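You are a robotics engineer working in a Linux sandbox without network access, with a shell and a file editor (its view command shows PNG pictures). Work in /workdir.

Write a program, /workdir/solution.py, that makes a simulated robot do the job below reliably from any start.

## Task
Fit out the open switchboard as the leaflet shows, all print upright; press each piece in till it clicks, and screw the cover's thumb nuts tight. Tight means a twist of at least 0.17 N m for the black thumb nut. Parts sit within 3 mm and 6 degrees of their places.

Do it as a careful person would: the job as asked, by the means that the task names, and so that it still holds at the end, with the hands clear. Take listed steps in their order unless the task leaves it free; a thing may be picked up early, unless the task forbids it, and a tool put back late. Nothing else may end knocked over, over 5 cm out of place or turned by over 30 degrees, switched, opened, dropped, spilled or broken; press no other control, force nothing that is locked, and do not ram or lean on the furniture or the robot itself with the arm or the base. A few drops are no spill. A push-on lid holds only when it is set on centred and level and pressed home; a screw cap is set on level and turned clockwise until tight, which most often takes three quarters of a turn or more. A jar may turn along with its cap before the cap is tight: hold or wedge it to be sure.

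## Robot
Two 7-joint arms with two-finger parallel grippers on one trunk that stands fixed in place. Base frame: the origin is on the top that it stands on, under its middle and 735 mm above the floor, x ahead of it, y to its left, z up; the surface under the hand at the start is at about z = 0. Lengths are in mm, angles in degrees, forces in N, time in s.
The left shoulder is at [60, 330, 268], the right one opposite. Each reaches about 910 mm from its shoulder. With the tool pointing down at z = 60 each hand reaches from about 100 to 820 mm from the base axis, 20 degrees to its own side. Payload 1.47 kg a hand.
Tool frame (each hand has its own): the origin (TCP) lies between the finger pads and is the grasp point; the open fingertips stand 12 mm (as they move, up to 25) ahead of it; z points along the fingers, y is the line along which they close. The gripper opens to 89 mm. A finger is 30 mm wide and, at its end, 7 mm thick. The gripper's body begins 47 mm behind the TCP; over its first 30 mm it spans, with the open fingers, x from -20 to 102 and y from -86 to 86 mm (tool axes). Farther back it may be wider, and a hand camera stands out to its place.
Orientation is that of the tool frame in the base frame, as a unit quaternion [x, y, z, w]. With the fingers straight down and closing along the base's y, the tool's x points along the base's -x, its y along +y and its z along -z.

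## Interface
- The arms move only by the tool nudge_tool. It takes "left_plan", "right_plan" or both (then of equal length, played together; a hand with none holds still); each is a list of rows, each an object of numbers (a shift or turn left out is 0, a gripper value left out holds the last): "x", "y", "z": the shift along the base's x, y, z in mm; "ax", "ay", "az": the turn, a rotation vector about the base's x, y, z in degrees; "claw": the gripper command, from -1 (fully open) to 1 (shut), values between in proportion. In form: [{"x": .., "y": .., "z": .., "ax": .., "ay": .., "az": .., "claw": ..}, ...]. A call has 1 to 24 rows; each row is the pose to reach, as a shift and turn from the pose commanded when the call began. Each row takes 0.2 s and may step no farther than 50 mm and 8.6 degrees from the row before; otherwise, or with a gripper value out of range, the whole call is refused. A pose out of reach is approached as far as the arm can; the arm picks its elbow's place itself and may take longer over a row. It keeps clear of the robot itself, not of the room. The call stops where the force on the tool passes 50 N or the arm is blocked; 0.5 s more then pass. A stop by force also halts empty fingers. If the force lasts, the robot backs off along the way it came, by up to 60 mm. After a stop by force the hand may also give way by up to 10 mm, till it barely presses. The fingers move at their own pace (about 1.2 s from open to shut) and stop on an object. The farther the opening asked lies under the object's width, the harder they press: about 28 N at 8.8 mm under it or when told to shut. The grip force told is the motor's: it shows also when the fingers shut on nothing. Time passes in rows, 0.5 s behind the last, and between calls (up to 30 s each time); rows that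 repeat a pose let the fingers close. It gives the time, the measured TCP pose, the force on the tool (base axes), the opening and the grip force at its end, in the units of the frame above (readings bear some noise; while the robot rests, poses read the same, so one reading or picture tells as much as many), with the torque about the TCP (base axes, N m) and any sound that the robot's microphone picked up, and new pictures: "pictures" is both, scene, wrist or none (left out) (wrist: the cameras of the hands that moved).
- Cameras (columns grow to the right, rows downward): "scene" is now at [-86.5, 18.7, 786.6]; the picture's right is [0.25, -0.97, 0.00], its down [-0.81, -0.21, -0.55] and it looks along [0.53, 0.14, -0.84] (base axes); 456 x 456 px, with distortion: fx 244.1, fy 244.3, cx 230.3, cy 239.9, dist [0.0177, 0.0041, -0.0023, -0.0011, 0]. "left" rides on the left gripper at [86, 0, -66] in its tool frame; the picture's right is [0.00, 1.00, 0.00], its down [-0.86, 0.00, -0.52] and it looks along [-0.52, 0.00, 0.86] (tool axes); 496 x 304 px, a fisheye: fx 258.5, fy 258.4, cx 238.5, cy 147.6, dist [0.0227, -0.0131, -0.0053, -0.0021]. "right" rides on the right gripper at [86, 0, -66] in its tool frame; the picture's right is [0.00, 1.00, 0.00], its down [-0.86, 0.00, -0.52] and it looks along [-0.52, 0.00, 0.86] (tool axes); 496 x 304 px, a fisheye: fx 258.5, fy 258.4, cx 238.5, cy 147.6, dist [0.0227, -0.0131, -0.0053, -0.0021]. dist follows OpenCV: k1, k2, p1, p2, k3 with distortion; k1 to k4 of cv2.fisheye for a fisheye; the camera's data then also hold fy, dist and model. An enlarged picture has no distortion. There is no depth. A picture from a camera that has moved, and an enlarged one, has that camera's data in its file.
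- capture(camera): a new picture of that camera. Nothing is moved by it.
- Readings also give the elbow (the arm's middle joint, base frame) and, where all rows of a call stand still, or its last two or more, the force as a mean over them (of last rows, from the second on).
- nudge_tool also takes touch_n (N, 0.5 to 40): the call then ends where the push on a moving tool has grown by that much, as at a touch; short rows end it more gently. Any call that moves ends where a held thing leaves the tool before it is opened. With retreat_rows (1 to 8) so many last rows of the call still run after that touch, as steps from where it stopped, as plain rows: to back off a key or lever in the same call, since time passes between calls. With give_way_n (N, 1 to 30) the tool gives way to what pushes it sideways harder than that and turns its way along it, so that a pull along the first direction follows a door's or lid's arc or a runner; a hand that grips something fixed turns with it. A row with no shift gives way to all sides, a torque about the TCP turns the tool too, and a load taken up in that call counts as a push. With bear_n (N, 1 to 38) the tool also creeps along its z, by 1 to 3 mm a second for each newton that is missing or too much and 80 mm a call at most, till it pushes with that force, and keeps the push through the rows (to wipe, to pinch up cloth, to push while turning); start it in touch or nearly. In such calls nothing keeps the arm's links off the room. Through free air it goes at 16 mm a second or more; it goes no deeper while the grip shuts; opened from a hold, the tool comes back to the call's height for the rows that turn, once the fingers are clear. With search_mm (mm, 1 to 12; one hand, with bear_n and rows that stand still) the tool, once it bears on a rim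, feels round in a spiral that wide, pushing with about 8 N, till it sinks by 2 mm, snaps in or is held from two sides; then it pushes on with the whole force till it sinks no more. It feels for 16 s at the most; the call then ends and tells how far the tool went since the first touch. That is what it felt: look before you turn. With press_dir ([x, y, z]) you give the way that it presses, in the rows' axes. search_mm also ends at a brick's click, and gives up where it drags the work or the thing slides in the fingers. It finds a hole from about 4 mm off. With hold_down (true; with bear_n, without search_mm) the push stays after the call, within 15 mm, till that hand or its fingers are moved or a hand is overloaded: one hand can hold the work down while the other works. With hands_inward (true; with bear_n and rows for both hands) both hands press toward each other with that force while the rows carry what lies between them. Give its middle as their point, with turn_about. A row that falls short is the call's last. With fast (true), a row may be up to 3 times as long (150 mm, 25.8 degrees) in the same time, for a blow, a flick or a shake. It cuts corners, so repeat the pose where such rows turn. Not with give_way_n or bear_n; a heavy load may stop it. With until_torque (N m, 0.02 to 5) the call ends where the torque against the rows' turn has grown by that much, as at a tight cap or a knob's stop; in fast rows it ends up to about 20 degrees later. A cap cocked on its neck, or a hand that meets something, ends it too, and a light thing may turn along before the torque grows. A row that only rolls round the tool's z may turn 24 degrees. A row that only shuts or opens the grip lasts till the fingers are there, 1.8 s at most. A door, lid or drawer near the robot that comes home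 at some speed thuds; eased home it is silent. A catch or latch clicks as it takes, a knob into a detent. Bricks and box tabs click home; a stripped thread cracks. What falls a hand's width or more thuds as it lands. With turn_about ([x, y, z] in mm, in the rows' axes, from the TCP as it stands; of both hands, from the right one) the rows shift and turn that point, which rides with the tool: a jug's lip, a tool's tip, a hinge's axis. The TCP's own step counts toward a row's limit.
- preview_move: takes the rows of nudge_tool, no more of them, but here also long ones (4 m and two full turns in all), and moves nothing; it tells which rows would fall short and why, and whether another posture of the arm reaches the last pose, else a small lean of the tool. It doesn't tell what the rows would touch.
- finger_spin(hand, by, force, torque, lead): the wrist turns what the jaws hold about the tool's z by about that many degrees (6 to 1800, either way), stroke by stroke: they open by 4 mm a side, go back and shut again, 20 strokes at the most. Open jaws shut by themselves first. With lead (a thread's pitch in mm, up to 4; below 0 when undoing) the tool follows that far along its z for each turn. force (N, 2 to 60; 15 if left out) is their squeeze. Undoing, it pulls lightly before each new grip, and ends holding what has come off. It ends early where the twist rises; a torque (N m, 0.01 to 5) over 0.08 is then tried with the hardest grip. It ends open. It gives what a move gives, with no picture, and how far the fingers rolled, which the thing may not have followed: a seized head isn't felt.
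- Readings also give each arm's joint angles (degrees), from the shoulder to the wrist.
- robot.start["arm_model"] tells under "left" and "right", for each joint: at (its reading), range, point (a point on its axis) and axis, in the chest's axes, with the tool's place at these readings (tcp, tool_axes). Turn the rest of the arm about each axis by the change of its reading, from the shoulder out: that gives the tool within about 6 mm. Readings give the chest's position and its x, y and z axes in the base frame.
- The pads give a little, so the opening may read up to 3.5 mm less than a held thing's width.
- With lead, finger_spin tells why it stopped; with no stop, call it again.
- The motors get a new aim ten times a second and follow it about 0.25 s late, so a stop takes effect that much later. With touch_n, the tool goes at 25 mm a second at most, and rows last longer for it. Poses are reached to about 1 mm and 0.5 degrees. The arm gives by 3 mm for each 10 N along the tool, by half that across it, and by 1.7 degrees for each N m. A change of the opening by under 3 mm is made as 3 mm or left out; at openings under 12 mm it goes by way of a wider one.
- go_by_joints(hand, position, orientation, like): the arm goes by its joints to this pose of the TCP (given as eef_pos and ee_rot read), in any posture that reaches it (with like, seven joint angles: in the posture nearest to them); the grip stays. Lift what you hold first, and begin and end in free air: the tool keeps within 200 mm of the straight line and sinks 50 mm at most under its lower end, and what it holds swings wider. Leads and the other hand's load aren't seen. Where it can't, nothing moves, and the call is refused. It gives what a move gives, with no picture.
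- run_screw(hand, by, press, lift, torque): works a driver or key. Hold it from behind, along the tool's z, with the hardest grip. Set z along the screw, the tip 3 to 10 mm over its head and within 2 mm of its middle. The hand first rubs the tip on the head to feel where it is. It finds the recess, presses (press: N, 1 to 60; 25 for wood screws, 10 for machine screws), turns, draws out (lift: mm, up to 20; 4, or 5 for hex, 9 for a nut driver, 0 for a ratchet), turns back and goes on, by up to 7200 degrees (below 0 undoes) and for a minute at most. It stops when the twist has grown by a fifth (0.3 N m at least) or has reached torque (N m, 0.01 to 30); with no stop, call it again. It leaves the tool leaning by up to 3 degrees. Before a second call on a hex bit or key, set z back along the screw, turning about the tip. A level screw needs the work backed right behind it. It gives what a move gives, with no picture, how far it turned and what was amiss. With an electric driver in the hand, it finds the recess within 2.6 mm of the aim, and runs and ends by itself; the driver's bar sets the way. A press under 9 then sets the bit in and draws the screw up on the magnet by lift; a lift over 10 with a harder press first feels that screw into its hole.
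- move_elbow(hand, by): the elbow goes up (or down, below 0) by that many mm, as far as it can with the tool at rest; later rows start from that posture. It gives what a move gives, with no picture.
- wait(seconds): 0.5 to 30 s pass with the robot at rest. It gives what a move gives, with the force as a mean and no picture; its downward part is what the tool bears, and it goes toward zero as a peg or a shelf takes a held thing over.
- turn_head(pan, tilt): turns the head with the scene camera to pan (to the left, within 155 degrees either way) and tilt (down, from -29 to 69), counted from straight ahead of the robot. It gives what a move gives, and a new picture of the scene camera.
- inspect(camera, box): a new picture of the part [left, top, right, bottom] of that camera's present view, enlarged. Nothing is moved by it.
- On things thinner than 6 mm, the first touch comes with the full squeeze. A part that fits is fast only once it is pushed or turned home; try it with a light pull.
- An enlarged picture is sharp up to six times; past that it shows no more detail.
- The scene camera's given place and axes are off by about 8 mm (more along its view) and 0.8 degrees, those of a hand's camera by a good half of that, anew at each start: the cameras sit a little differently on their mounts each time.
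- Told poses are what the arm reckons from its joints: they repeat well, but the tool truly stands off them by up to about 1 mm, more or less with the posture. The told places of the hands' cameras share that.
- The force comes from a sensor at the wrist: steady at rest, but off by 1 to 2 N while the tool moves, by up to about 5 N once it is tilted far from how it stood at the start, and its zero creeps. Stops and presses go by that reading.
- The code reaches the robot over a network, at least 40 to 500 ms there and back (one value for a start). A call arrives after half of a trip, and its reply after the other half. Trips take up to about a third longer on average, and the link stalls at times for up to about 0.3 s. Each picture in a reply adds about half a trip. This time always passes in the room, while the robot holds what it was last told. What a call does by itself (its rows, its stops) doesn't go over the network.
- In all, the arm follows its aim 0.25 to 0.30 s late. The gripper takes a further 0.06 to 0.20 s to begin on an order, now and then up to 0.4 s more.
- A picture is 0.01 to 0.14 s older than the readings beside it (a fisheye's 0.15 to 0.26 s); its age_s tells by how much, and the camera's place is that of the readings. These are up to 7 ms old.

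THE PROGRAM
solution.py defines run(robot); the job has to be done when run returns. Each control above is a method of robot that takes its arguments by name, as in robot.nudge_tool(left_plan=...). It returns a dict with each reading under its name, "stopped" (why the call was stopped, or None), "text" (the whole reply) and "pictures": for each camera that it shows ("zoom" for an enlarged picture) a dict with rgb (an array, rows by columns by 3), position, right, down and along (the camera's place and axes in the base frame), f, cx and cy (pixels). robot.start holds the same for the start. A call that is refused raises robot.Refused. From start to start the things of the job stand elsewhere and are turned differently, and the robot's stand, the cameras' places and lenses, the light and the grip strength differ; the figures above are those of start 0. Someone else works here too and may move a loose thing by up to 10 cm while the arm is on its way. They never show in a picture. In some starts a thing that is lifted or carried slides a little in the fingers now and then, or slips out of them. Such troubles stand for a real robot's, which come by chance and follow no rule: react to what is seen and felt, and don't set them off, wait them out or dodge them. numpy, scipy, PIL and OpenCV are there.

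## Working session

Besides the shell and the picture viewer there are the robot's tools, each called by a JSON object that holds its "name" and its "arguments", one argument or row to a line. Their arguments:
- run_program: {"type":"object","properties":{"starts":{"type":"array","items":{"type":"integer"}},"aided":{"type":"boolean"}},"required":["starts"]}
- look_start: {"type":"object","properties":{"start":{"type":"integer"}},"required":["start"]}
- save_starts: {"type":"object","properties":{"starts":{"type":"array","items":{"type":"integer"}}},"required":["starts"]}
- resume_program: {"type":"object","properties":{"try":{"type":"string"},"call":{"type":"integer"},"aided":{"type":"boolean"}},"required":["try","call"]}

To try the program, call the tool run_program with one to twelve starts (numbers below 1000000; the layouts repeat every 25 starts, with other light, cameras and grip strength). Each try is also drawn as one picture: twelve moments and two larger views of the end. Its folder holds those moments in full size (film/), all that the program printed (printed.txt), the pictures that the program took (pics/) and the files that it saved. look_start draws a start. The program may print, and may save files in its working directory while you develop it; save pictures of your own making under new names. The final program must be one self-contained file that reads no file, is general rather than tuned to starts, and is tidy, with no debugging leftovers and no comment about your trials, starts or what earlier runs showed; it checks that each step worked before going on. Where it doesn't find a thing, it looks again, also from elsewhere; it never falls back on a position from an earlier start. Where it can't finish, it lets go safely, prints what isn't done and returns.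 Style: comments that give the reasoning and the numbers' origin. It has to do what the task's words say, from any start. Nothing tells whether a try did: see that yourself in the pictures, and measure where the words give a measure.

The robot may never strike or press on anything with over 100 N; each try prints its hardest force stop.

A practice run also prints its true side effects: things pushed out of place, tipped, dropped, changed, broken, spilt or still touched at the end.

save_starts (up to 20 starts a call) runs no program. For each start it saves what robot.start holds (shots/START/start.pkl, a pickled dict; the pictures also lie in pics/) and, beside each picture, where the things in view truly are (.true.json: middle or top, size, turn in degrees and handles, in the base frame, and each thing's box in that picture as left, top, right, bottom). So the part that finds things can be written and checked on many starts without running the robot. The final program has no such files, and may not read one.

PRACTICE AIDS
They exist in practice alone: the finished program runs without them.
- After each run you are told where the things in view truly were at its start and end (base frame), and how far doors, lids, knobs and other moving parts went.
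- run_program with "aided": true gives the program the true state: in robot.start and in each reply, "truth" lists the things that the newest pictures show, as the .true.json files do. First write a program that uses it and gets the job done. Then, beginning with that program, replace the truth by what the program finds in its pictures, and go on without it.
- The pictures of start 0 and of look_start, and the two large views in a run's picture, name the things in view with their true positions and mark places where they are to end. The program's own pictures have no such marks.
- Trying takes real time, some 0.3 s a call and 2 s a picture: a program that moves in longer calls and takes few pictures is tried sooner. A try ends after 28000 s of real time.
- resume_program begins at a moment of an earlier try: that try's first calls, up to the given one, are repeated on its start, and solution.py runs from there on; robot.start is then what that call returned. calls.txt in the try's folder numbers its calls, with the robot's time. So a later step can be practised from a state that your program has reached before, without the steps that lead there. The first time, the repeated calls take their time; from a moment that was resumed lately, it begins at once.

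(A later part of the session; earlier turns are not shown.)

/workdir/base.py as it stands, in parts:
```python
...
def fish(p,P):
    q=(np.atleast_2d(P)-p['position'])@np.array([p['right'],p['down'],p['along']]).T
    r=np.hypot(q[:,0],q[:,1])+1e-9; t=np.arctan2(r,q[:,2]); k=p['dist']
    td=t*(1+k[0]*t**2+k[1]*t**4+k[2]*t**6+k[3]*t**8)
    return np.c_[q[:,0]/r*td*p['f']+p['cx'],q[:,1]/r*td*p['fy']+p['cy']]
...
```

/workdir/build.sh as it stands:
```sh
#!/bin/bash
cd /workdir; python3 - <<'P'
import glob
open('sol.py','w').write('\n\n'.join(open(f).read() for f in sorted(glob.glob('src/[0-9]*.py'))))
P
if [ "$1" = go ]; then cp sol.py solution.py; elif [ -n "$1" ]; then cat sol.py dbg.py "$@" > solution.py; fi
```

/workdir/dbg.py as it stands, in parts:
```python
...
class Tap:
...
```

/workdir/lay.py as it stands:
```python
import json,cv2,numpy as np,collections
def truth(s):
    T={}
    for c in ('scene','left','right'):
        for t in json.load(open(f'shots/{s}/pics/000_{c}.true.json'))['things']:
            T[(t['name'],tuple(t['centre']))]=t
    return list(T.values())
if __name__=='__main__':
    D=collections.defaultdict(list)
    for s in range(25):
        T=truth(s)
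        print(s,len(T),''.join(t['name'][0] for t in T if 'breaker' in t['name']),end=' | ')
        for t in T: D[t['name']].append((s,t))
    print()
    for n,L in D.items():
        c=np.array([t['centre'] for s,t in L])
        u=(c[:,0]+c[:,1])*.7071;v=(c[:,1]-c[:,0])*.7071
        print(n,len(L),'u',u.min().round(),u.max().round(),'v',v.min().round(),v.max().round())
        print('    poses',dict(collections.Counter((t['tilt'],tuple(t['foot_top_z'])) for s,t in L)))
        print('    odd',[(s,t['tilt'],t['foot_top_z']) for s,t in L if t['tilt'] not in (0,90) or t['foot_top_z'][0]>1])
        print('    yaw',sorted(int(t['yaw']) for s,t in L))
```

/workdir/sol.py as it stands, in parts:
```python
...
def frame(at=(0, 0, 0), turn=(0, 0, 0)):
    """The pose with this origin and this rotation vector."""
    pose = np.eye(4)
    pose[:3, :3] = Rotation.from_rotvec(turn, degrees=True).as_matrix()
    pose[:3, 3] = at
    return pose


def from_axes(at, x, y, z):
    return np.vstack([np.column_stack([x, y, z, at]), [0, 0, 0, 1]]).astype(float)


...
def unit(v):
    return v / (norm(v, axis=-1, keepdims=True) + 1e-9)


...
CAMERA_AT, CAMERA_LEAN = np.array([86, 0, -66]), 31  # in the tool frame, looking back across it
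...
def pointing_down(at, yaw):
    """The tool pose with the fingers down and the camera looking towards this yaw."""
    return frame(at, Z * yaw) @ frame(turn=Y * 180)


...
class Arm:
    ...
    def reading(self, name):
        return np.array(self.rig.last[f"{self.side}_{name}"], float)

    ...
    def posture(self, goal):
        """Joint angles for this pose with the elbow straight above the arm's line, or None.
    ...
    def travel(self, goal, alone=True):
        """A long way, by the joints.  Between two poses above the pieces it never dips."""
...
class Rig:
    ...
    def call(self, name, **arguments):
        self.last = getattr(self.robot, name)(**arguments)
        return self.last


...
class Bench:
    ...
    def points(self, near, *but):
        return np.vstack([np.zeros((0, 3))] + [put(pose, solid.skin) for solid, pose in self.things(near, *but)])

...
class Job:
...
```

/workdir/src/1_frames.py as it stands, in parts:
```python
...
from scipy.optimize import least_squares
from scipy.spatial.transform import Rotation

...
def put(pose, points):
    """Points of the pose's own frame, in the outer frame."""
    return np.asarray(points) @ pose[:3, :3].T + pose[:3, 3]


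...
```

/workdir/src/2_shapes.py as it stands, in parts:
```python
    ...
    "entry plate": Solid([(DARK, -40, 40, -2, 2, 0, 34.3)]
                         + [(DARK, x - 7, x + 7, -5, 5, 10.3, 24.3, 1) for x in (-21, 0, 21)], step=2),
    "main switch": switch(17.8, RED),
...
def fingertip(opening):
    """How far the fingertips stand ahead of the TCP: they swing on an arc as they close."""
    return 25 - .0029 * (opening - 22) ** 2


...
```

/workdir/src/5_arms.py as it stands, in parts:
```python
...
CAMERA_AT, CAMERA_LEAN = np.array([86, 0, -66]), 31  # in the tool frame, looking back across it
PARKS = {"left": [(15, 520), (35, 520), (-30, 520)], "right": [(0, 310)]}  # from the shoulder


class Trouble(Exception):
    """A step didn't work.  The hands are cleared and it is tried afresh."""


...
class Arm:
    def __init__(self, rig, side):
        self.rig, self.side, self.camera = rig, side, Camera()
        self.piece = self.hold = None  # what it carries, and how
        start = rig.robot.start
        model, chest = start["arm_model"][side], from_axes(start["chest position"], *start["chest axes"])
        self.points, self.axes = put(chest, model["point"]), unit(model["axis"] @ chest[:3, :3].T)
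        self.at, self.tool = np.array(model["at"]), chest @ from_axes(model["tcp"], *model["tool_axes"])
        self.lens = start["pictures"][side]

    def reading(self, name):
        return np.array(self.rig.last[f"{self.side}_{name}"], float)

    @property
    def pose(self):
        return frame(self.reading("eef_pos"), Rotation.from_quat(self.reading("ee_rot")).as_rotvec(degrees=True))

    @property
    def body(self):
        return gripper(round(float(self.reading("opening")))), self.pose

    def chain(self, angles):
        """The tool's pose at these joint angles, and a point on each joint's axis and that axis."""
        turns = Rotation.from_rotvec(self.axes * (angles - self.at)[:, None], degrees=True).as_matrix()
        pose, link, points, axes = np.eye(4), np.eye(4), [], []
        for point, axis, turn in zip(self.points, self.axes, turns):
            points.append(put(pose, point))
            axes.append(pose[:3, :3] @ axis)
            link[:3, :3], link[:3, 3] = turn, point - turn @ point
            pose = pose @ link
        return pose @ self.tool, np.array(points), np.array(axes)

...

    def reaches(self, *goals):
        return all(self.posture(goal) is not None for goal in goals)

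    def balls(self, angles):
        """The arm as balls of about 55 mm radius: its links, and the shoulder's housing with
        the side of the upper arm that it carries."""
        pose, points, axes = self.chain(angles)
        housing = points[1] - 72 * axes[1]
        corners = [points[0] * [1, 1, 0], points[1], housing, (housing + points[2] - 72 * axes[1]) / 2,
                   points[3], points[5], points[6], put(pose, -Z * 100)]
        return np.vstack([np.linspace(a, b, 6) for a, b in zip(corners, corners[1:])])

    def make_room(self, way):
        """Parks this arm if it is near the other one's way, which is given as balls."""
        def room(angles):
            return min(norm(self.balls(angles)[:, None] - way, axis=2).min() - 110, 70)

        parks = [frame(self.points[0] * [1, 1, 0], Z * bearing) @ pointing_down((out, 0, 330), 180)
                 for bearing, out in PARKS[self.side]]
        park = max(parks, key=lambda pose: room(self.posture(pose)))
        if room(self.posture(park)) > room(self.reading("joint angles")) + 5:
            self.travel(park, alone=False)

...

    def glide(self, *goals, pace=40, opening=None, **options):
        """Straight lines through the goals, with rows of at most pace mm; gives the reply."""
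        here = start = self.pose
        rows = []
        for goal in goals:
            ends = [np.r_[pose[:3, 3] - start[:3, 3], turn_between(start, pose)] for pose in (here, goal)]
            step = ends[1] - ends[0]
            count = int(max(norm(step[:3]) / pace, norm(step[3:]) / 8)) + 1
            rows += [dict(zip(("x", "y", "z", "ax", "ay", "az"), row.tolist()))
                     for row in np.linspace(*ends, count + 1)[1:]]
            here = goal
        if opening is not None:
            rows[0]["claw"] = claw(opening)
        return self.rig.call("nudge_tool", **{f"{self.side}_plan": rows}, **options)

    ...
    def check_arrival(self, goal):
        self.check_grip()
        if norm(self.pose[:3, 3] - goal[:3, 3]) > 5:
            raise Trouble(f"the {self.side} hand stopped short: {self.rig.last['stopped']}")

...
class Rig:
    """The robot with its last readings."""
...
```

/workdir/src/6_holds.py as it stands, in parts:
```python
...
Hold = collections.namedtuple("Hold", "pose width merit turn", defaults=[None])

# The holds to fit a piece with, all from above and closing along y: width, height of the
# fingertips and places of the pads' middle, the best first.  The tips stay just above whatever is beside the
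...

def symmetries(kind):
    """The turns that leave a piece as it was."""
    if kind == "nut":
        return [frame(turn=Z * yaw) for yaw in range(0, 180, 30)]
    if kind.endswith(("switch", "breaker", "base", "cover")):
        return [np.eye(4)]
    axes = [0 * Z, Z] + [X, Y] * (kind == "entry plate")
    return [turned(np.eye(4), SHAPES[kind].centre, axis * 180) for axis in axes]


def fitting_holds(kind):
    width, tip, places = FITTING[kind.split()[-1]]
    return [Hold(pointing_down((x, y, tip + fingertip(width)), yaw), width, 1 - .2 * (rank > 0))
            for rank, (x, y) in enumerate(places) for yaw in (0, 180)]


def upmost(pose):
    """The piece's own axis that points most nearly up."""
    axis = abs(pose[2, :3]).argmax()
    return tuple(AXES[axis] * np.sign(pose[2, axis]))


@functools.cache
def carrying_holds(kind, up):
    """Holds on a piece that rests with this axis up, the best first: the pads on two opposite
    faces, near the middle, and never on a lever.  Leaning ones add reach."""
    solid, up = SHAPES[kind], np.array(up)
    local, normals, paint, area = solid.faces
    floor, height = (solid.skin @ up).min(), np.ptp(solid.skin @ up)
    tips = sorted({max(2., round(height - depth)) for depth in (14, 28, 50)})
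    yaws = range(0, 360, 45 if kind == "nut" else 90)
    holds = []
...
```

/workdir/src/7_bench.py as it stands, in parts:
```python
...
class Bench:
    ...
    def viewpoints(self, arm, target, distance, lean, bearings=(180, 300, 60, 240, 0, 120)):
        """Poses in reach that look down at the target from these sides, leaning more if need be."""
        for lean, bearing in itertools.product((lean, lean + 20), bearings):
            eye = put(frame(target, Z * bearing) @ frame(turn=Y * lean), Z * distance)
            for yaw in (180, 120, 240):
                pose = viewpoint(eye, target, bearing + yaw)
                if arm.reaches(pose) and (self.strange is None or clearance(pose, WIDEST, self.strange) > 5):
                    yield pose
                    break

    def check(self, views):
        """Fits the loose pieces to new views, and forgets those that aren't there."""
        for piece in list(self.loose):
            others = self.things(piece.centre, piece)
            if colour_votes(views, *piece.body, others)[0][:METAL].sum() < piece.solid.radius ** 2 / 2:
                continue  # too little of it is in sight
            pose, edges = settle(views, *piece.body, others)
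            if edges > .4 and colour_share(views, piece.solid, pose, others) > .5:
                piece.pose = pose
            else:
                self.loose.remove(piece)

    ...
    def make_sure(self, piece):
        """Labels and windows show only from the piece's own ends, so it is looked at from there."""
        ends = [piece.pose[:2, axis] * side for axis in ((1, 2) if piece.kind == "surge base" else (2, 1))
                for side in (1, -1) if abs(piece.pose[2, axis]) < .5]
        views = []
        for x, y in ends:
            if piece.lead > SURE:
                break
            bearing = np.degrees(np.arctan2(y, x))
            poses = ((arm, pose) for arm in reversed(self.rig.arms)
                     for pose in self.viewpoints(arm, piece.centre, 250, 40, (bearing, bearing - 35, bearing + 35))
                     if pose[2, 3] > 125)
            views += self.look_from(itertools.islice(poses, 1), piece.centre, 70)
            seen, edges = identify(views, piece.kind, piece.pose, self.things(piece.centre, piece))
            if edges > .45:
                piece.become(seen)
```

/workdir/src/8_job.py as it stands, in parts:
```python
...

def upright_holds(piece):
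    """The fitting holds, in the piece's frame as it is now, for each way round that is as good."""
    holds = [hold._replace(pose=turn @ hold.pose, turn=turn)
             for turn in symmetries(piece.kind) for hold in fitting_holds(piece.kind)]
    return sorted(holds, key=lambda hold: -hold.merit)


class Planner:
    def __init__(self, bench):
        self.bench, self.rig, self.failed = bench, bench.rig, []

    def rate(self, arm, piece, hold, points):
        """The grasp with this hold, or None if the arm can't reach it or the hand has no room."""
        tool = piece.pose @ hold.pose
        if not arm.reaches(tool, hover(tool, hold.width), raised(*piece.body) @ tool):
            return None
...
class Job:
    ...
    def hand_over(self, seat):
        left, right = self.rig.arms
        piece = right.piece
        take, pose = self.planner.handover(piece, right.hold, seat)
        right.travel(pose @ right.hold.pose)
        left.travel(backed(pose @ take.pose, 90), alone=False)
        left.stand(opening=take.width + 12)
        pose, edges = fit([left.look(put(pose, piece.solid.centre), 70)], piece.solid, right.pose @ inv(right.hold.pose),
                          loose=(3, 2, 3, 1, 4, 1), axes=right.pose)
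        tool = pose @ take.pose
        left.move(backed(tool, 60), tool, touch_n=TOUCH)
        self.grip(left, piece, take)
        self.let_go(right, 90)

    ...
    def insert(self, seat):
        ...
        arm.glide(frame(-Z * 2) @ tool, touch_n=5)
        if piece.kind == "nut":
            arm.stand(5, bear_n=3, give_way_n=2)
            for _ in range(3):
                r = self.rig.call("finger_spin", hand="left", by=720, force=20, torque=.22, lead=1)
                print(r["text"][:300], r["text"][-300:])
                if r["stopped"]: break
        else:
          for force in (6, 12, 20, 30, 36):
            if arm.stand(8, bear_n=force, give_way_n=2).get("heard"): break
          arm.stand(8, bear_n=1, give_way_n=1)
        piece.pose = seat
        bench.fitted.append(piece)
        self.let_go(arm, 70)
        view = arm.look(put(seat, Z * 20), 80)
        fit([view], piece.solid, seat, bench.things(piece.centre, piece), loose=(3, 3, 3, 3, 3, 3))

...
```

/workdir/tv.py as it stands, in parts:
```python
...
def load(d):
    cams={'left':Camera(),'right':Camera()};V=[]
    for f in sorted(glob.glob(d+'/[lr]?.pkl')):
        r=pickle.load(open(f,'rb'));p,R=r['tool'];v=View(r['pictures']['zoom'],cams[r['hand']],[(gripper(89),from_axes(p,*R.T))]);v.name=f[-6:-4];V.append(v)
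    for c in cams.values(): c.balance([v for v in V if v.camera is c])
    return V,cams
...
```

View /workdir/v/m.png

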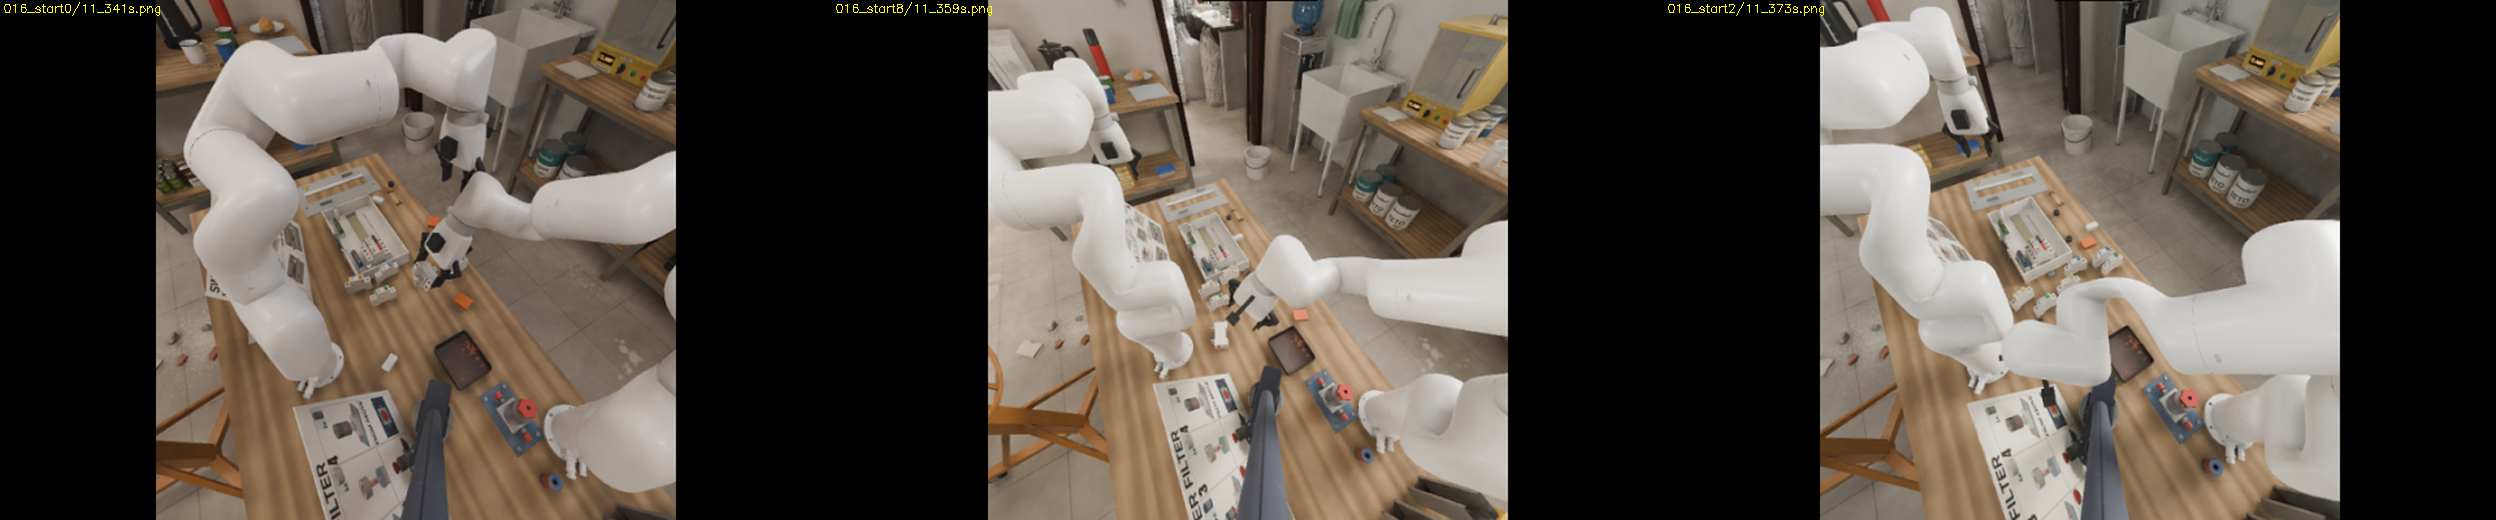

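```bash
cd /workdir && grep -h "heard\|INSERT" runs/016_start*/printed.txt | awk '{print $2,$3,$4,$5,$6,$NF}' | tr '\n' ';' | cut -c1-1500; cat > x2.py <<'E'
def run(robot):
    job = Job(Tap(robot)); L, R = job.rig.arms
    def shot(arm, name):
        r = robot.capture(camera=arm.side); pickle.dump((r['pictures'][arm.side], [a.reading('joint angles') for a in job.rig.arms], robot.start['arm_model']), open(name + '.pkl', 'wb'))
    def aim(eye, target):
        z = unit(np.subtract(target, eye)); y = unit(np.cross(z, Z)); x = np.cross(y, z)
        return from_axes(eye, -x, -y, z) @ frame(turn=Y * 31) @ frame(-CAMERA_AT)
    L.travel(pointing_down((560, 465, 330), 195), False)
    for k, (eye, target) in enumerate([((420, -330, 420), (30, 150, 300)), ((600, -100, 420), (200, 330, 400))]):
        try:
            p = aim(eye, target); print(R.posture(p)); robot.go_by_joints(hand='right', position=p[:3, 3].tolist(), orientation=Rotation.from_matrix(p[:3, :3]).as_quat().tolist()); job.rig.call('wait', seconds=.5); shot(R, f'r{k}')
        except Exception as e: print(e)
E
./build.sh x2.py
```

```text
INSERT blue bar   bar;t127 nudge_ l {'bear_n': 20, 'snap'};INSERT green bar   bar;t176 nudge_ l {'bear_n': 20, 'snap'};INSERT entry plate   plate;INSERT main switch   switch;t266 nudge_ l {'bear_n': 20, 'snap'};INSERT leakage switch   switch;t318 nudge_ l {'bear_n': 20, 'snap'};INSERT blue bar   bar;t168 nudge_ l {'bear_n': 30, 'snap'};INSERT green bar   bar;t224 nudge_ l {'bear_n': 30, 'snap'};INSERT entry plate   plate;INSERT main switch   switch;t298 nudge_ l {'bear_n': 20, 'snap'};INSERT leakage switch   switch;t358 nudge_ l {'bear_n': 20, 'snap'};INSERT blue bar   bar;t159 nudge_ l {'bear_n': 20, 'snap'};INSERT green bar   bar;t240 nudge_ l {'bear_n': 20, 'snap'};INSERT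 blue bar   bar;t133 nudge_ l {'bear_n': 20, 'snap'};INSERT green bar   bar;t227 nudge_ l {'bear_n': 30, 'snap'};INSERT entry plate   plate;INSERT main switch   switch;t296 nudge_ l {'bear_n': 20, 'snap'};INSERT leakage switch   switch;t349 nudge_ l {'bear_n': 20, 'snap'};
```

{"name": "run_program", "arguments": {
  "starts": [8]
}}

```text
start 8: the program ran to its end; ended at 10 s after 5 calls; force stops 0; side effects: none; picture: runs/017_start8/film.png
truly, at the start (base frame, mm): grey front cover middle [784.0, 589.0, 11.0], turned 135.0 degrees; cable entry plate middle [701.0, 272.0, 17.0], turned 34.0 degrees; red main switch middle [377.0, 39.0, 38.0], turned 25.0 degrees; black leakage switch middle [244.0, 73.0, 18.0], turned 68.0 degrees; surge protector base middle [145.0, 199.0, 18.0], turned -64.0 degrees; orange surge cartridge middle [302.0, -57.0, 7.0], turned -67.0 degrees; orange surge cartridge middle [393.0, -70.0, 7.0], turned -110.0 degrees; green circuit breaker middle [459.0, 40.0, 38.0], turned 44.0 degrees; green circuit breaker middle [258.0, 245.0, 38.0], turned 43.0 degrees; blue circuit breaker middle [478.0, 81.0, 38.0], turned 37.0 degrees; yellow circuit breaker middle [383.0, 244.0, 39.0], turned 52.0 degrees; blue circuit breaker middle [384.0, 141.0, 38.0], turned 44.0 degrees; yellow circuit breaker middle [299.0, 297.0, 38.0], turned 48.0 degrees; blue neutral bar middle [552.0, 176.0, 5.0], turned 128.0 degrees; green earth bar middle [638.0, 179.0, 5.0], turned -128.0 degrees; black thumb nut middle [423.0, 174.0, 9.0], turned -47.0 degrees
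truly, at the end (base frame, mm): grey front cover middle [784.0, 589.0, 11.0], turned 135.0 degrees; cable entry plate middle [701.0, 272.0, 17.0], turned 34.0 degrees; red main switch middle [377.0, 39.0, 38.0], turned 25.0 degrees; black leakage switch middle [244.0, 73.0, 18.0], turned 68.0 degrees; surge protector base middle [145.0, 199.0, 18.0], turned -64.0 degrees; orange surge cartridge middle [302.0, -57.0, 7.0], turned -67.0 degrees; orange surge cartridge middle [393.0, -70.0, 7.0], turned -110.0 degrees; green circuit breaker middle [459.0, 40.0, 38.0], turned 44.0 degrees; green circuit breaker middle [258.0, 245.0, 38.0], turned 43.0 degrees; blue circuit breaker middle [478.0, 81.0, 38.0], turned 37.0 degrees; yellow circuit breaker middle [383.0, 244.0, 39.0], turned 52.0 degrees; blue circuit breaker middle [384.0, 141.0, 38.0], turned 44.0 degrees; yellow circuit breaker middle [299.0, 297.0, 38.0], turned 48.0 degrees; blue neutral bar middle [552.0, 176.0, 5.0], turned 128.0 degrees; green earth bar middle [638.0, 179.0, 5.0], turned -128.0 degrees; black thumb nut middle [423.0, 174.0, 9.0], turned -47.0 degrees
[1]   t4 go_by_ l  [560.4 465.  329.8]  F [0.0, 0.2, -0.3] o 88.8 g 0.0  
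[-11.8  -8.8   0.   99.2  34.9 124.9  50.3]
[2]   t9 wait r {'seconds': 0.5} [ 352.5 -247.   439.7]  F [0.1, 0.1, 0.2] o 88.8 g 0.0  
None
it found no way there; nothing moved
```

```bash
cd /workdir && python3 - <<'E'
s=open('src/5_arms.py').read()
a=s.index('    def balls(self, angles):'); b=s.index('    def make_room')
s=s[:a]+'''    def balls(self, angles):
        """The arm as balls (x, y, z, radius): first its column, last its hand."""
        pose, (base, shoulder, upper, elbow, _, wrist, flange), axes = self.chain(angles)
        return np.vstack([
            chain_of_balls(60, base * [1, 1, 0], shoulder),
            chain_of_balls(53, shoulder, shoulder - 72 * axes[1], (shoulder + upper) / 2 - 30 * axes[1], upper),
            chain_of_balls(55, elbow - 45 * axes[3], elbow + 45 * axes[3], wrist + 342 * axes[4], wrist),
            chain_of_balls(45, wrist - 40 * axes[5], wrist + 40 * axes[5], flange - 100 * axes[6], flange),
            np.c_[put(pose, HAND_BALLS[:, :3]), HAND_BALLS[:, 3]]])

'''+s[b:]
s=s.replace('''class Trouble(''','''def chain_of_balls(radius, *corners):
    middles = np.vstack([np.linspace(a, b, int(norm(b - a) / 45) + 2) for a, b in zip(corners, corners[1:])])
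    return np.c_[middles, np.full(len(middles), radius)]


def apart(first, second):
    """The room between two sets of balls."""
    return (cdist(first[:, :3], second[:, :3]) - first[:, 3:] - second[:, 3]).min()


HAND_BALLS = np.array([(0, 0, -125, 45), (0, -35, -70, 45), (0, 35, -70, 45), (0, -25, -5, 35), (0, 25, -5, 35),
                       (-30, 0, -100, 30), (50, 0, -80, 25), (88, 0, -80, 28)], float)
HEAD_POLE = chain_of_balls(35, np.zeros(3), np.array([-150, 0, 750]))


class Trouble(''')
open('src/5_arms.py','w').write(s)
s=open('src/1_frames.py').read()
s=s.replace("from scipy.spatial.transform","from scipy.spatial.distance import cdist\nfrom scipy.spatial.transform")
open('src/1_frames.py','w').write(s)
E
./build.sh; cat > t15.py <<'E'
from tv import *
from base import fish
class R: pass
rb=R(); rb.start=pickle.load(open('shots/8/start.pkl','rb')); rig=Rig(rb)
def over(p,balls,k):
    im=cv2.resize(p['rgb'][:,:,::-1],None,fx=k,fy=k,interpolation=cv2.INTER_CUBIC)
    for b in balls:
        d=norm(b[:3]-p['position'])
        if (b[:3]-p['position'])@p['along']<.2*d or d<150:continue
        if p.get('model','').startswith('fish') or len(p['dist'])==4: c=fish(p,b[:3])[0]
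        else:
            q=(b[:3]-p['position'])@np.array([p['right'],p['down'],p['along']]).T;c=q[:2]/q[2]*p['f']+[p['cx'],p['cy']]
        cv2.circle(im,tuple((c*k).astype(int)),int(b[3]/d*p['f']*k),(255,0,255),1)
    return im
p,q,_=pickle.load(open('runs/017_start8/r0.pkl','rb'))
a=over(p,np.vstack([rig.left.balls(q[0]),HEAD_POLE]),2.4)
b=over(rb.start['pictures']['scene'],np.vstack([x.balls(x.reading('joint angles')) for x in rig.arms]+[HEAD_POLE]),1.6)
cv2.imwrite('v/m.png',np.hstack([a[:729],b[:729]]))
E
python3 t15.py
```

```text
(no output)
```

View /workdir/v/m.png

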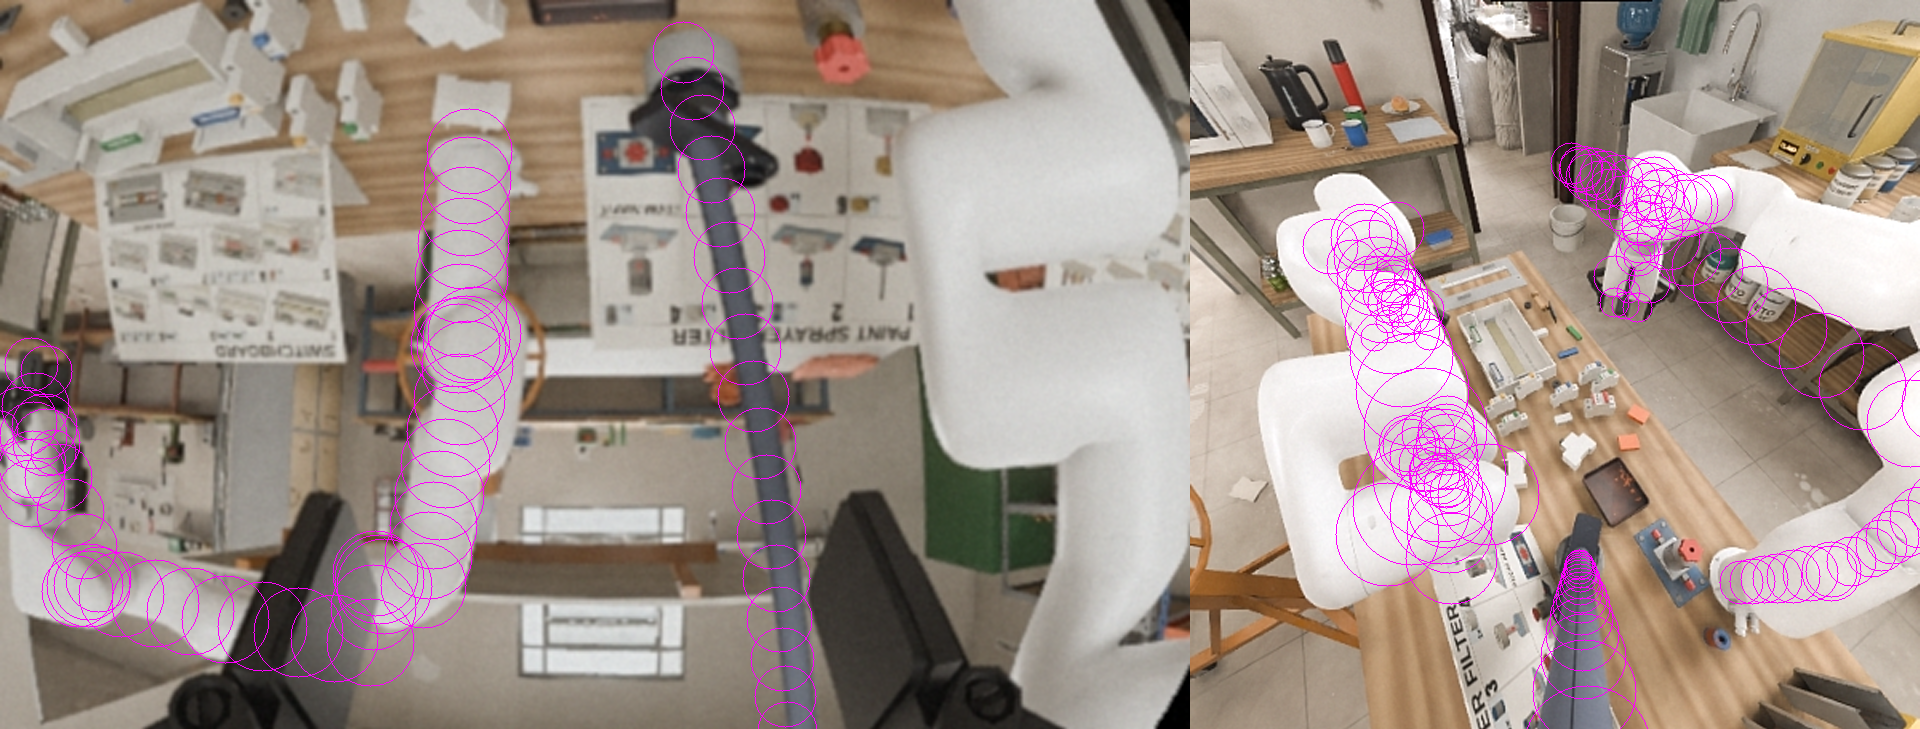

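```bash
cd /workdir && python3 - <<'E'
from tv import *
class R: pass
rb=R(); rb.start=pickle.load(open('shots/8/start.pkl','rb')); rig=Rig(rb)
for a in rig.arms:
    print(a.side,a.reading('elbow'))
    for q in (a.reading('joint angles'),np.array([0,0,0,90,0,90,0.])):
        p,pts,ax=a.chain(q);print(q);print(np.c_[pts,ax])
E
```

```text
left [-47.9 144.9 474.7]
[-55.1 -55.6  19.4 143.4  15.9  90.5 136.3]
[[ 59.87 330.12 268.     0.     0.    -1.  ]
 [ 59.87 330.12 268.    -0.82   0.57   0.  ]
 [-78.39 131.82 433.53   0.47   0.68  -0.57]
 [-48.09 144.79 474.45  -0.67   0.69   0.27]
 [213.63 365.51 552.48  -0.72  -0.69  -0.01]
 [213.63 365.51 552.48  -0.69   0.72   0.  ]
 [268.67 418.14 455.63  -0.    -0.     1.  ]]
[ 0.  0.  0. 90.  0. 90.  0.]
[[ 59.87 330.12 268.     0.     0.    -1.  ]
 [ 59.87 330.12 268.    -0.     1.     0.  ]
 [ 59.87 330.14 560.98  -0.    -0.    -1.  ]
 [112.41 330.17 561.03  -0.     1.     0.  ]
 [454.92 330.29 638.44  -1.    -0.     0.  ]
 [454.92 330.29 638.44  -0.     1.    -0.  ]
 [530.9  330.33 541.46   0.    -0.     1.  ]]
right [ 148.9 -258.   543. ]
[  35.5   12.5    7.6   88.7   -1.6   78.9 -136.8]
[[  60.13 -329.88  268.      0.      0.      1.  ]
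 [  60.13 -329.88  268.     -0.58    0.81    0.  ]
 [ 111.73 -293.06  554.07    0.18    0.13    0.98]
 [ 149.02 -257.85  542.84   -0.68    0.73    0.03]
 [ 406.17  -18.88  552.97    0.71    0.67   -0.19]
 [ 406.17  -18.88  552.97   -0.69    0.73    0.  ]
 [ 461.48   33.24  456.03   -0.      0.     -1.  ]]
[ 0.  0.  0. 90.  0. 90.  0.]
[[  60.13 -329.88  268.      0.      0.      1.  ]
 [  60.13 -329.88  268.     -0.      1.      0.  ]
 [  60.1  -329.9   561.01    0.      0.      1.  ]
 [ 112.6  -329.83  561.04   -0.      1.     -0.  ]
 [ 455.13 -329.67  638.53    1.      0.     -0.  ]
 [ 455.13 -329.67  638.53   -0.      1.     -0.  ]
 [ 531.11 -329.7   541.58    0.     -0.     -1.  ]]
```

```bash
cd /workdir && python3 - <<'E'
s=open('src/5_arms.py').read()
a=s.index('    def balls(self, angles):'); b=s.index('    def make_room')
s=s[:a]+'''    def balls(self, angles):
        """The arm as balls (x, y, z, radius), its hand last.  The joints' housings stand out sideways."""
        pose, (base, shoulder, upper, elbow, _, wrist, flange), axes = self.chain(angles)
        forearm = wrist - 342 * axes[4] * self.axes[0, 2]
        return np.vstack([
            self.column,
            chain_of_balls(53, shoulder, shoulder - 72 * axes[1], (shoulder + upper) / 2 - 20 * axes[1],
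                           (shoulder + 3 * upper) / 4, elbow, elbow + 80 * axes[3], forearm + 80 * axes[3],
                           forearm, (forearm + wrist) / 2),
            chain_of_balls(45, (forearm + wrist) / 2, wrist + 60 * axes[5], wrist, put(pose, -Z * 265), flange),
            np.c_[put(pose, HAND_BALLS[:, :3]), HAND_BALLS[:, 3]]])

'''+s[b:]
s=s.replace('''        self.lens = start''','''        self.column = chain_of_balls(60, self.points[0] * [1, 1, 0], self.points[0])
        self.lens = start''')
s=s.replace("HEAD_POLE = chain_of_balls(35, np.zeros(3), np.array([-150, 0, 750]))","HEAD_POLE = np.vstack([chain_of_balls(60, 30 * Z, 90 * Z), chain_of_balls(35, 100 * Z, 750 * Z - 150 * X)])")
open('src/5_arms.py','w').write(s)
E
./build.sh; python3 - <<'E'
exec(open('/workdir/t15.py').read().split("p,q,_=")[0])
ims=[]
for s in (8,3,14):
    rb=R(); rb.start=pickle.load(open(f'shots/{s}/start.pkl','rb')); rig=Rig(rb)
    ims.append(over(rb.start['pictures']['scene'],np.vstack([x.balls(x.reading('joint angles')) for x in rig.arms]+[HEAD_POLE]),1.3))
cv2.imwrite('v/m.png',np.hstack(ims))
E
```

```text
(no output)
```

View /workdir/v/m.png

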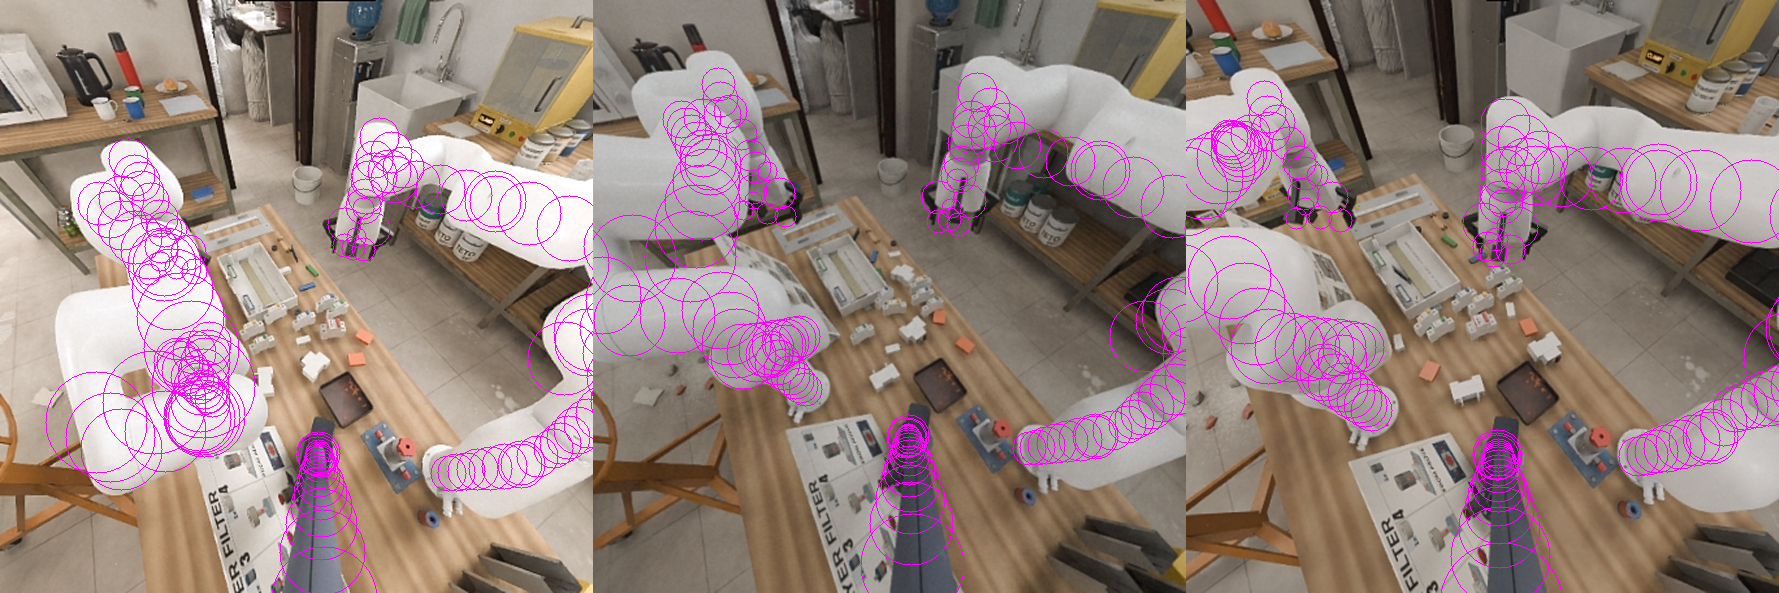

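```bash
cd /workdir && python3 - <<'E'
s=open('src/5_arms.py').read()
a=s.index('    def balls(self, angles):'); b=s.index('    def glide(')
s=s[:a]+'''    def balls(self, angles):
        """The arm as balls (x, y, z, radius), its hand last.  The joints' housings stand out
        sideways, and the two arms are mirror images."""
        pose, (_, shoulder, upper, elbow, _, wrist, flange), axes = self.chain(angles)
        axes = -self.axes[0, 2] * axes
        forearm = wrist + 215 * axes[4] * -self.axes[0, 2] ** 2 * self.axes[0, 2] * -self.axes[0, 2]
        return np.vstack([
            self.column,
            chain_of_balls(53, shoulder, shoulder - 72 * axes[1], (shoulder + 3 * upper) / 4, elbow,
                           elbow + 100 * axes[3], forearm + 100 * axes[3], forearm, (forearm + wrist) / 2),
            chain_of_balls(45, (forearm + wrist) / 2, wrist + 70 * axes[5], wrist, put(pose, -Z * 265), flange),
            np.c_[put(pose, HAND_BALLS[:, :3]), HAND_BALLS[:, 3]]])

    def way(self, start, end):
        """The balls of the arm on a way by the joints, without those of its start."""
        return np.vstack([self.balls(angles) for angles in np.linspace(start, end, 8)[1:]])

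    @functools.cached_property
    def parks(self):
        """Postures to wait in, and their balls."""
        postures = [self.posture(frame(self.points[0] * [1, 1, 0], Z * bearing) @ pointing_down((out, 0, up), 180))
                    for bearing, out, up in PARKS[self.side]]
        return [(angles, self.balls(angles)) for angles in postures]

    def reaches(self, *goals, room=ROOM):
        """Whether the arm has postures for these poses that are clear of the robot's fixed parts
        and of the other arm in one of its parks."""
        balls = []
        for goal in goals:
            angles = self.posture(goal)
            if angles is None:
                return False
            balls.append(self.balls(angles))
            if apart(balls[-1][-len(HAND_BALLS):], self.column) < room:
                return False
        return any(apart(np.vstack(balls), np.vstack([HEAD_POLE, parked])) > room for _, parked in self.other.parks)

    def travel(self, goal, meeting=False):
        """A long way, by the joints; between two poses above the pieces it never dips.  The
        robot doesn't keep the hands apart by itself, so the other arm is parked if it is in the
        way, and where that isn't enough this one goes by the open middle of the bench."""
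        angles, other = self.posture(goal), self.other
        if angles is None:
            raise Trouble(f"the {self.side} hand can't reach {goal[:3, 3].round()}")
        middle = np.r_[self.posture(pointing_down(MIDDLE, 180))[:6], (self.angles[6] + angles[6]) / 2]
        options = []
        for stops in ([angles], [middle, angles]):
            # Each leg may be preceded by a move of the other arm.
            for waits in itertools.product([None] + [park for park, _ in other.parks] * (not meeting), repeat=len(stops)):
                mine, theirs, room, moves = self.angles, other.angles, 50, []
                for wait, stop in zip(waits, stops):
                    if wait is not None:
                        room = min(room, apart(other.way(theirs, wait), self.balls(mine)))
                        moves.append((other, theirs := wait))
                    room = min(room, apart(self.way(mine, stop), np.vstack([HEAD_POLE, other.balls(theirs)])))
                    moves.append((self, mine := stop))
                options.append((room - 8 * len(moves), room, moves))
            if meeting or max(option[1] for option in options) > 25:
                break
        _, room, moves = max(options, key=lambda option: option[0])
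        if room < (-35 if meeting else 0):
            raise Trouble(f"the {self.side} arm has no clear way to {goal[:3, 3].round()}")
        for arm, stop in moves:
            arm.swing(stop, goal if stop is angles else arm.chain(stop)[0])

    def swing(self, angles, goal):
        try:
            self.rig.call("go_by_joints", hand=self.side, position=goal[:3, 3].tolist(), like=angles.tolist(),
                          orientation=Rotation.from_matrix(goal[:3, :3]).as_quat().tolist())
        except self.rig.robot.Refused as refusal:
            # A wide swing strays too far from the straight line; two halves don't.
            if abs(angles - self.angles).max() < 25:
                raise Trouble(str(refusal)) from None
            half = (angles + self.angles) / 2
            self.swing(half, self.chain(half)[0])
            self.swing(angles, goal)
        self.check_arrival(goal)

'''+s[b:]
s=s.replace("forearm = wrist + 215 * axes[4] * -self.axes[0, 2] ** 2 * self.axes[0, 2] * -self.axes[0, 2]","forearm = wrist + 215 * axes[4]")
s=s.replace('''    def reaches(self, *goals):
        return all(self.posture(goal) is not None for goal in goals)

''','')
s=s.replace('''    @property
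    def body(self):
        return gripper''','''    @property
    def angles(self):
        return self.reading("joint angles")

    @property
    def other(self):
        return self.rig.right if self.side == "left" else self.rig.left

    @property
    def body(self):
        return gripper''')
s=s.replace('''PARKS = {"left": [(15, 520), (35, 520), (-30, 520)], "right": [(0, 310)]}  # from the shoulder
''','''# Places to wait, as bearing and distance from the shoulder, and height.  The left arm's second
# one turns its shoulder's housing away from the pieces at its foot, with the hand held high.
PARKS = {"left": [(20, 520, 330), (-30, 480, 600)], "right": [(0, 310, 330)]}
MIDDLE = 370, 20, 230  # open ground that both arms reach
ROOM = 8  # between balls, which are a little larger than the parts
''')
open('src/5_arms.py','w').write(s)

s=open('src/6_holds.py').read()
a=s.index('# The holds to fit'); b=s.index('def symmetries')
s=s[:a]+'''# The holds to fit a piece with, all from above and closing along y, the best first: width,
# place of the pads' middle and height of the fingertips.  The tips stay just above whatever is
# beside the piece in its seat.  The 30 mm pads are wider than a slot, so on narrow pieces they
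# stand out on the side where the rail is still empty.
FITTING = {
    "bar": [(11, x, 0, 8) for x in (0, -10, 10)],
    "plate": [(9, 0, 0, 10)] + [(4, x, 0, 27.5) for x in (0, -10, 10)],
    "switch": [(44.8, 1, 0, 45.5)],
    "base": [(45, 1, 0, 45.5)],
    "cartridge": [(38.8, 8, 0, 36)],
    "breaker": [(44.8, 8.5, 0, 45.5)],
    "cover": [(7, -62, -60, 5), (7, 62, 60, 5)],
    "nut": [(25, 0, 0, 3.5)],
    "blank": [(44.8, 8.5, 0, 11.5)],
}


'''+s[b:]
a=s.index('def fitting_holds'); b=s.index('def upmost')
s=s[:a]+'''@functools.cache
def fitting_holds(kind):
    """The fitting holds for each way round that the piece is as good."""
    return [Hold(turn @ pointing_down((x, y, tip + fingertip(width)), yaw), width, .8 if rank else 1, turn)
            for rank, (width, x, y, tip) in enumerate(FITTING[kind.split()[-1]])
            for turn in symmetries(kind) for yaw in (0, 180)]


'''+s[b:]
open('src/6_holds.py','w').write(s)

s=open('src/2_shapes.py').read()
s=s.replace("[(DARK, x - 7, x + 7, -5, 5, 10.3, 24.3, 1)","[(DARK, x - 8, x + 8, -4.5, 4.5, 9.2, 25.2, 1)")
open('src/2_shapes.py','w').write(s)

s=open('src/8_job.py').read()
a=s.index('def upright_holds'); b=s.index('class Planner')
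s=s[:a]+s[b:]
s=s.replace("upright_holds(piece)","fitting_holds(piece.kind)").replace("alone=False","meeting=True")
s=s.replace("for force in (6, 12, 20, 30, 36):","for force in (10, 20, 30, 36):")
open('src/8_job.py','w').write(s)

s=open('src/7_bench.py').read()
s=s.replace("if arm.reaches(pose) and (self.strange","if arm.reaches(pose, room=40) and (self.strange")
s=s.replace("< piece.solid.radius ** 2 / 2:","< 150:")
s=s.replace('''self.viewpoints(arm, piece.centre, 250, 40, (bearing, bearing - 35, bearing + 35))
                     if pose[2, 3] > 125)''','''self.viewpoints(arm, piece.centre, 380, 35, (bearing, bearing - 35, bearing + 35)))''')
s=s.replace("piece.centre, 70)","piece.centre, 50)")
open('src/7_bench.py','w').write(s)
E
./build.sh; python3 - <<'E'
exec(open('/workdir/t15.py').read().split("p,q,_=")[0])
ims=[]
for s in (8,3,14):
    rb=R(); rb.start=pickle.load(open(f'shots/{s}/start.pkl','rb')); rig=Rig(rb)
    ims.append(over(rb.start['pictures']['scene'],np.vstack([x.balls(x.reading('joint angles')) for x in rig.arms]+[HEAD_POLE]),1.1))
cv2.imwrite('v/m.png',np.hstack(ims))
print([p for a in rig.arms for p,_ in a.parks],[a.posture(pointing_down(MIDDLE,180)) for a in rig.arms])
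t=time.time()
for _ in range(100): rig.right.reaches(pointing_down((300,0,30),200))
print(time.time()-t)
E
```

```text
Traceback (most recent call last):
  File "<stdin>", line 7, in <module>
  File "/workdir/sol.py", line 918, in parks
    return [(angles, self.balls(angles)) for angles in postures]
                     ~~~~~~~~~~^^^^^^^^
  File "/workdir/sol.py", line 899, in balls
    pose, (_, shoulder, upper, elbow, _, wrist, flange), axes = self.chain(angles)
                                                                ~~~~~~~~~~^^^^^^^^
  File "/workdir/sol.py", line 861, in chain
    turns = Rotation.from_rotvec(self.axes * (angles - self.at)[:, None], degrees=True).as_matrix()
                                              ~~~~~~~^~~~~~~~~
TypeError: unsupported operand type(s) for -: 'NoneType' and 'float'
```

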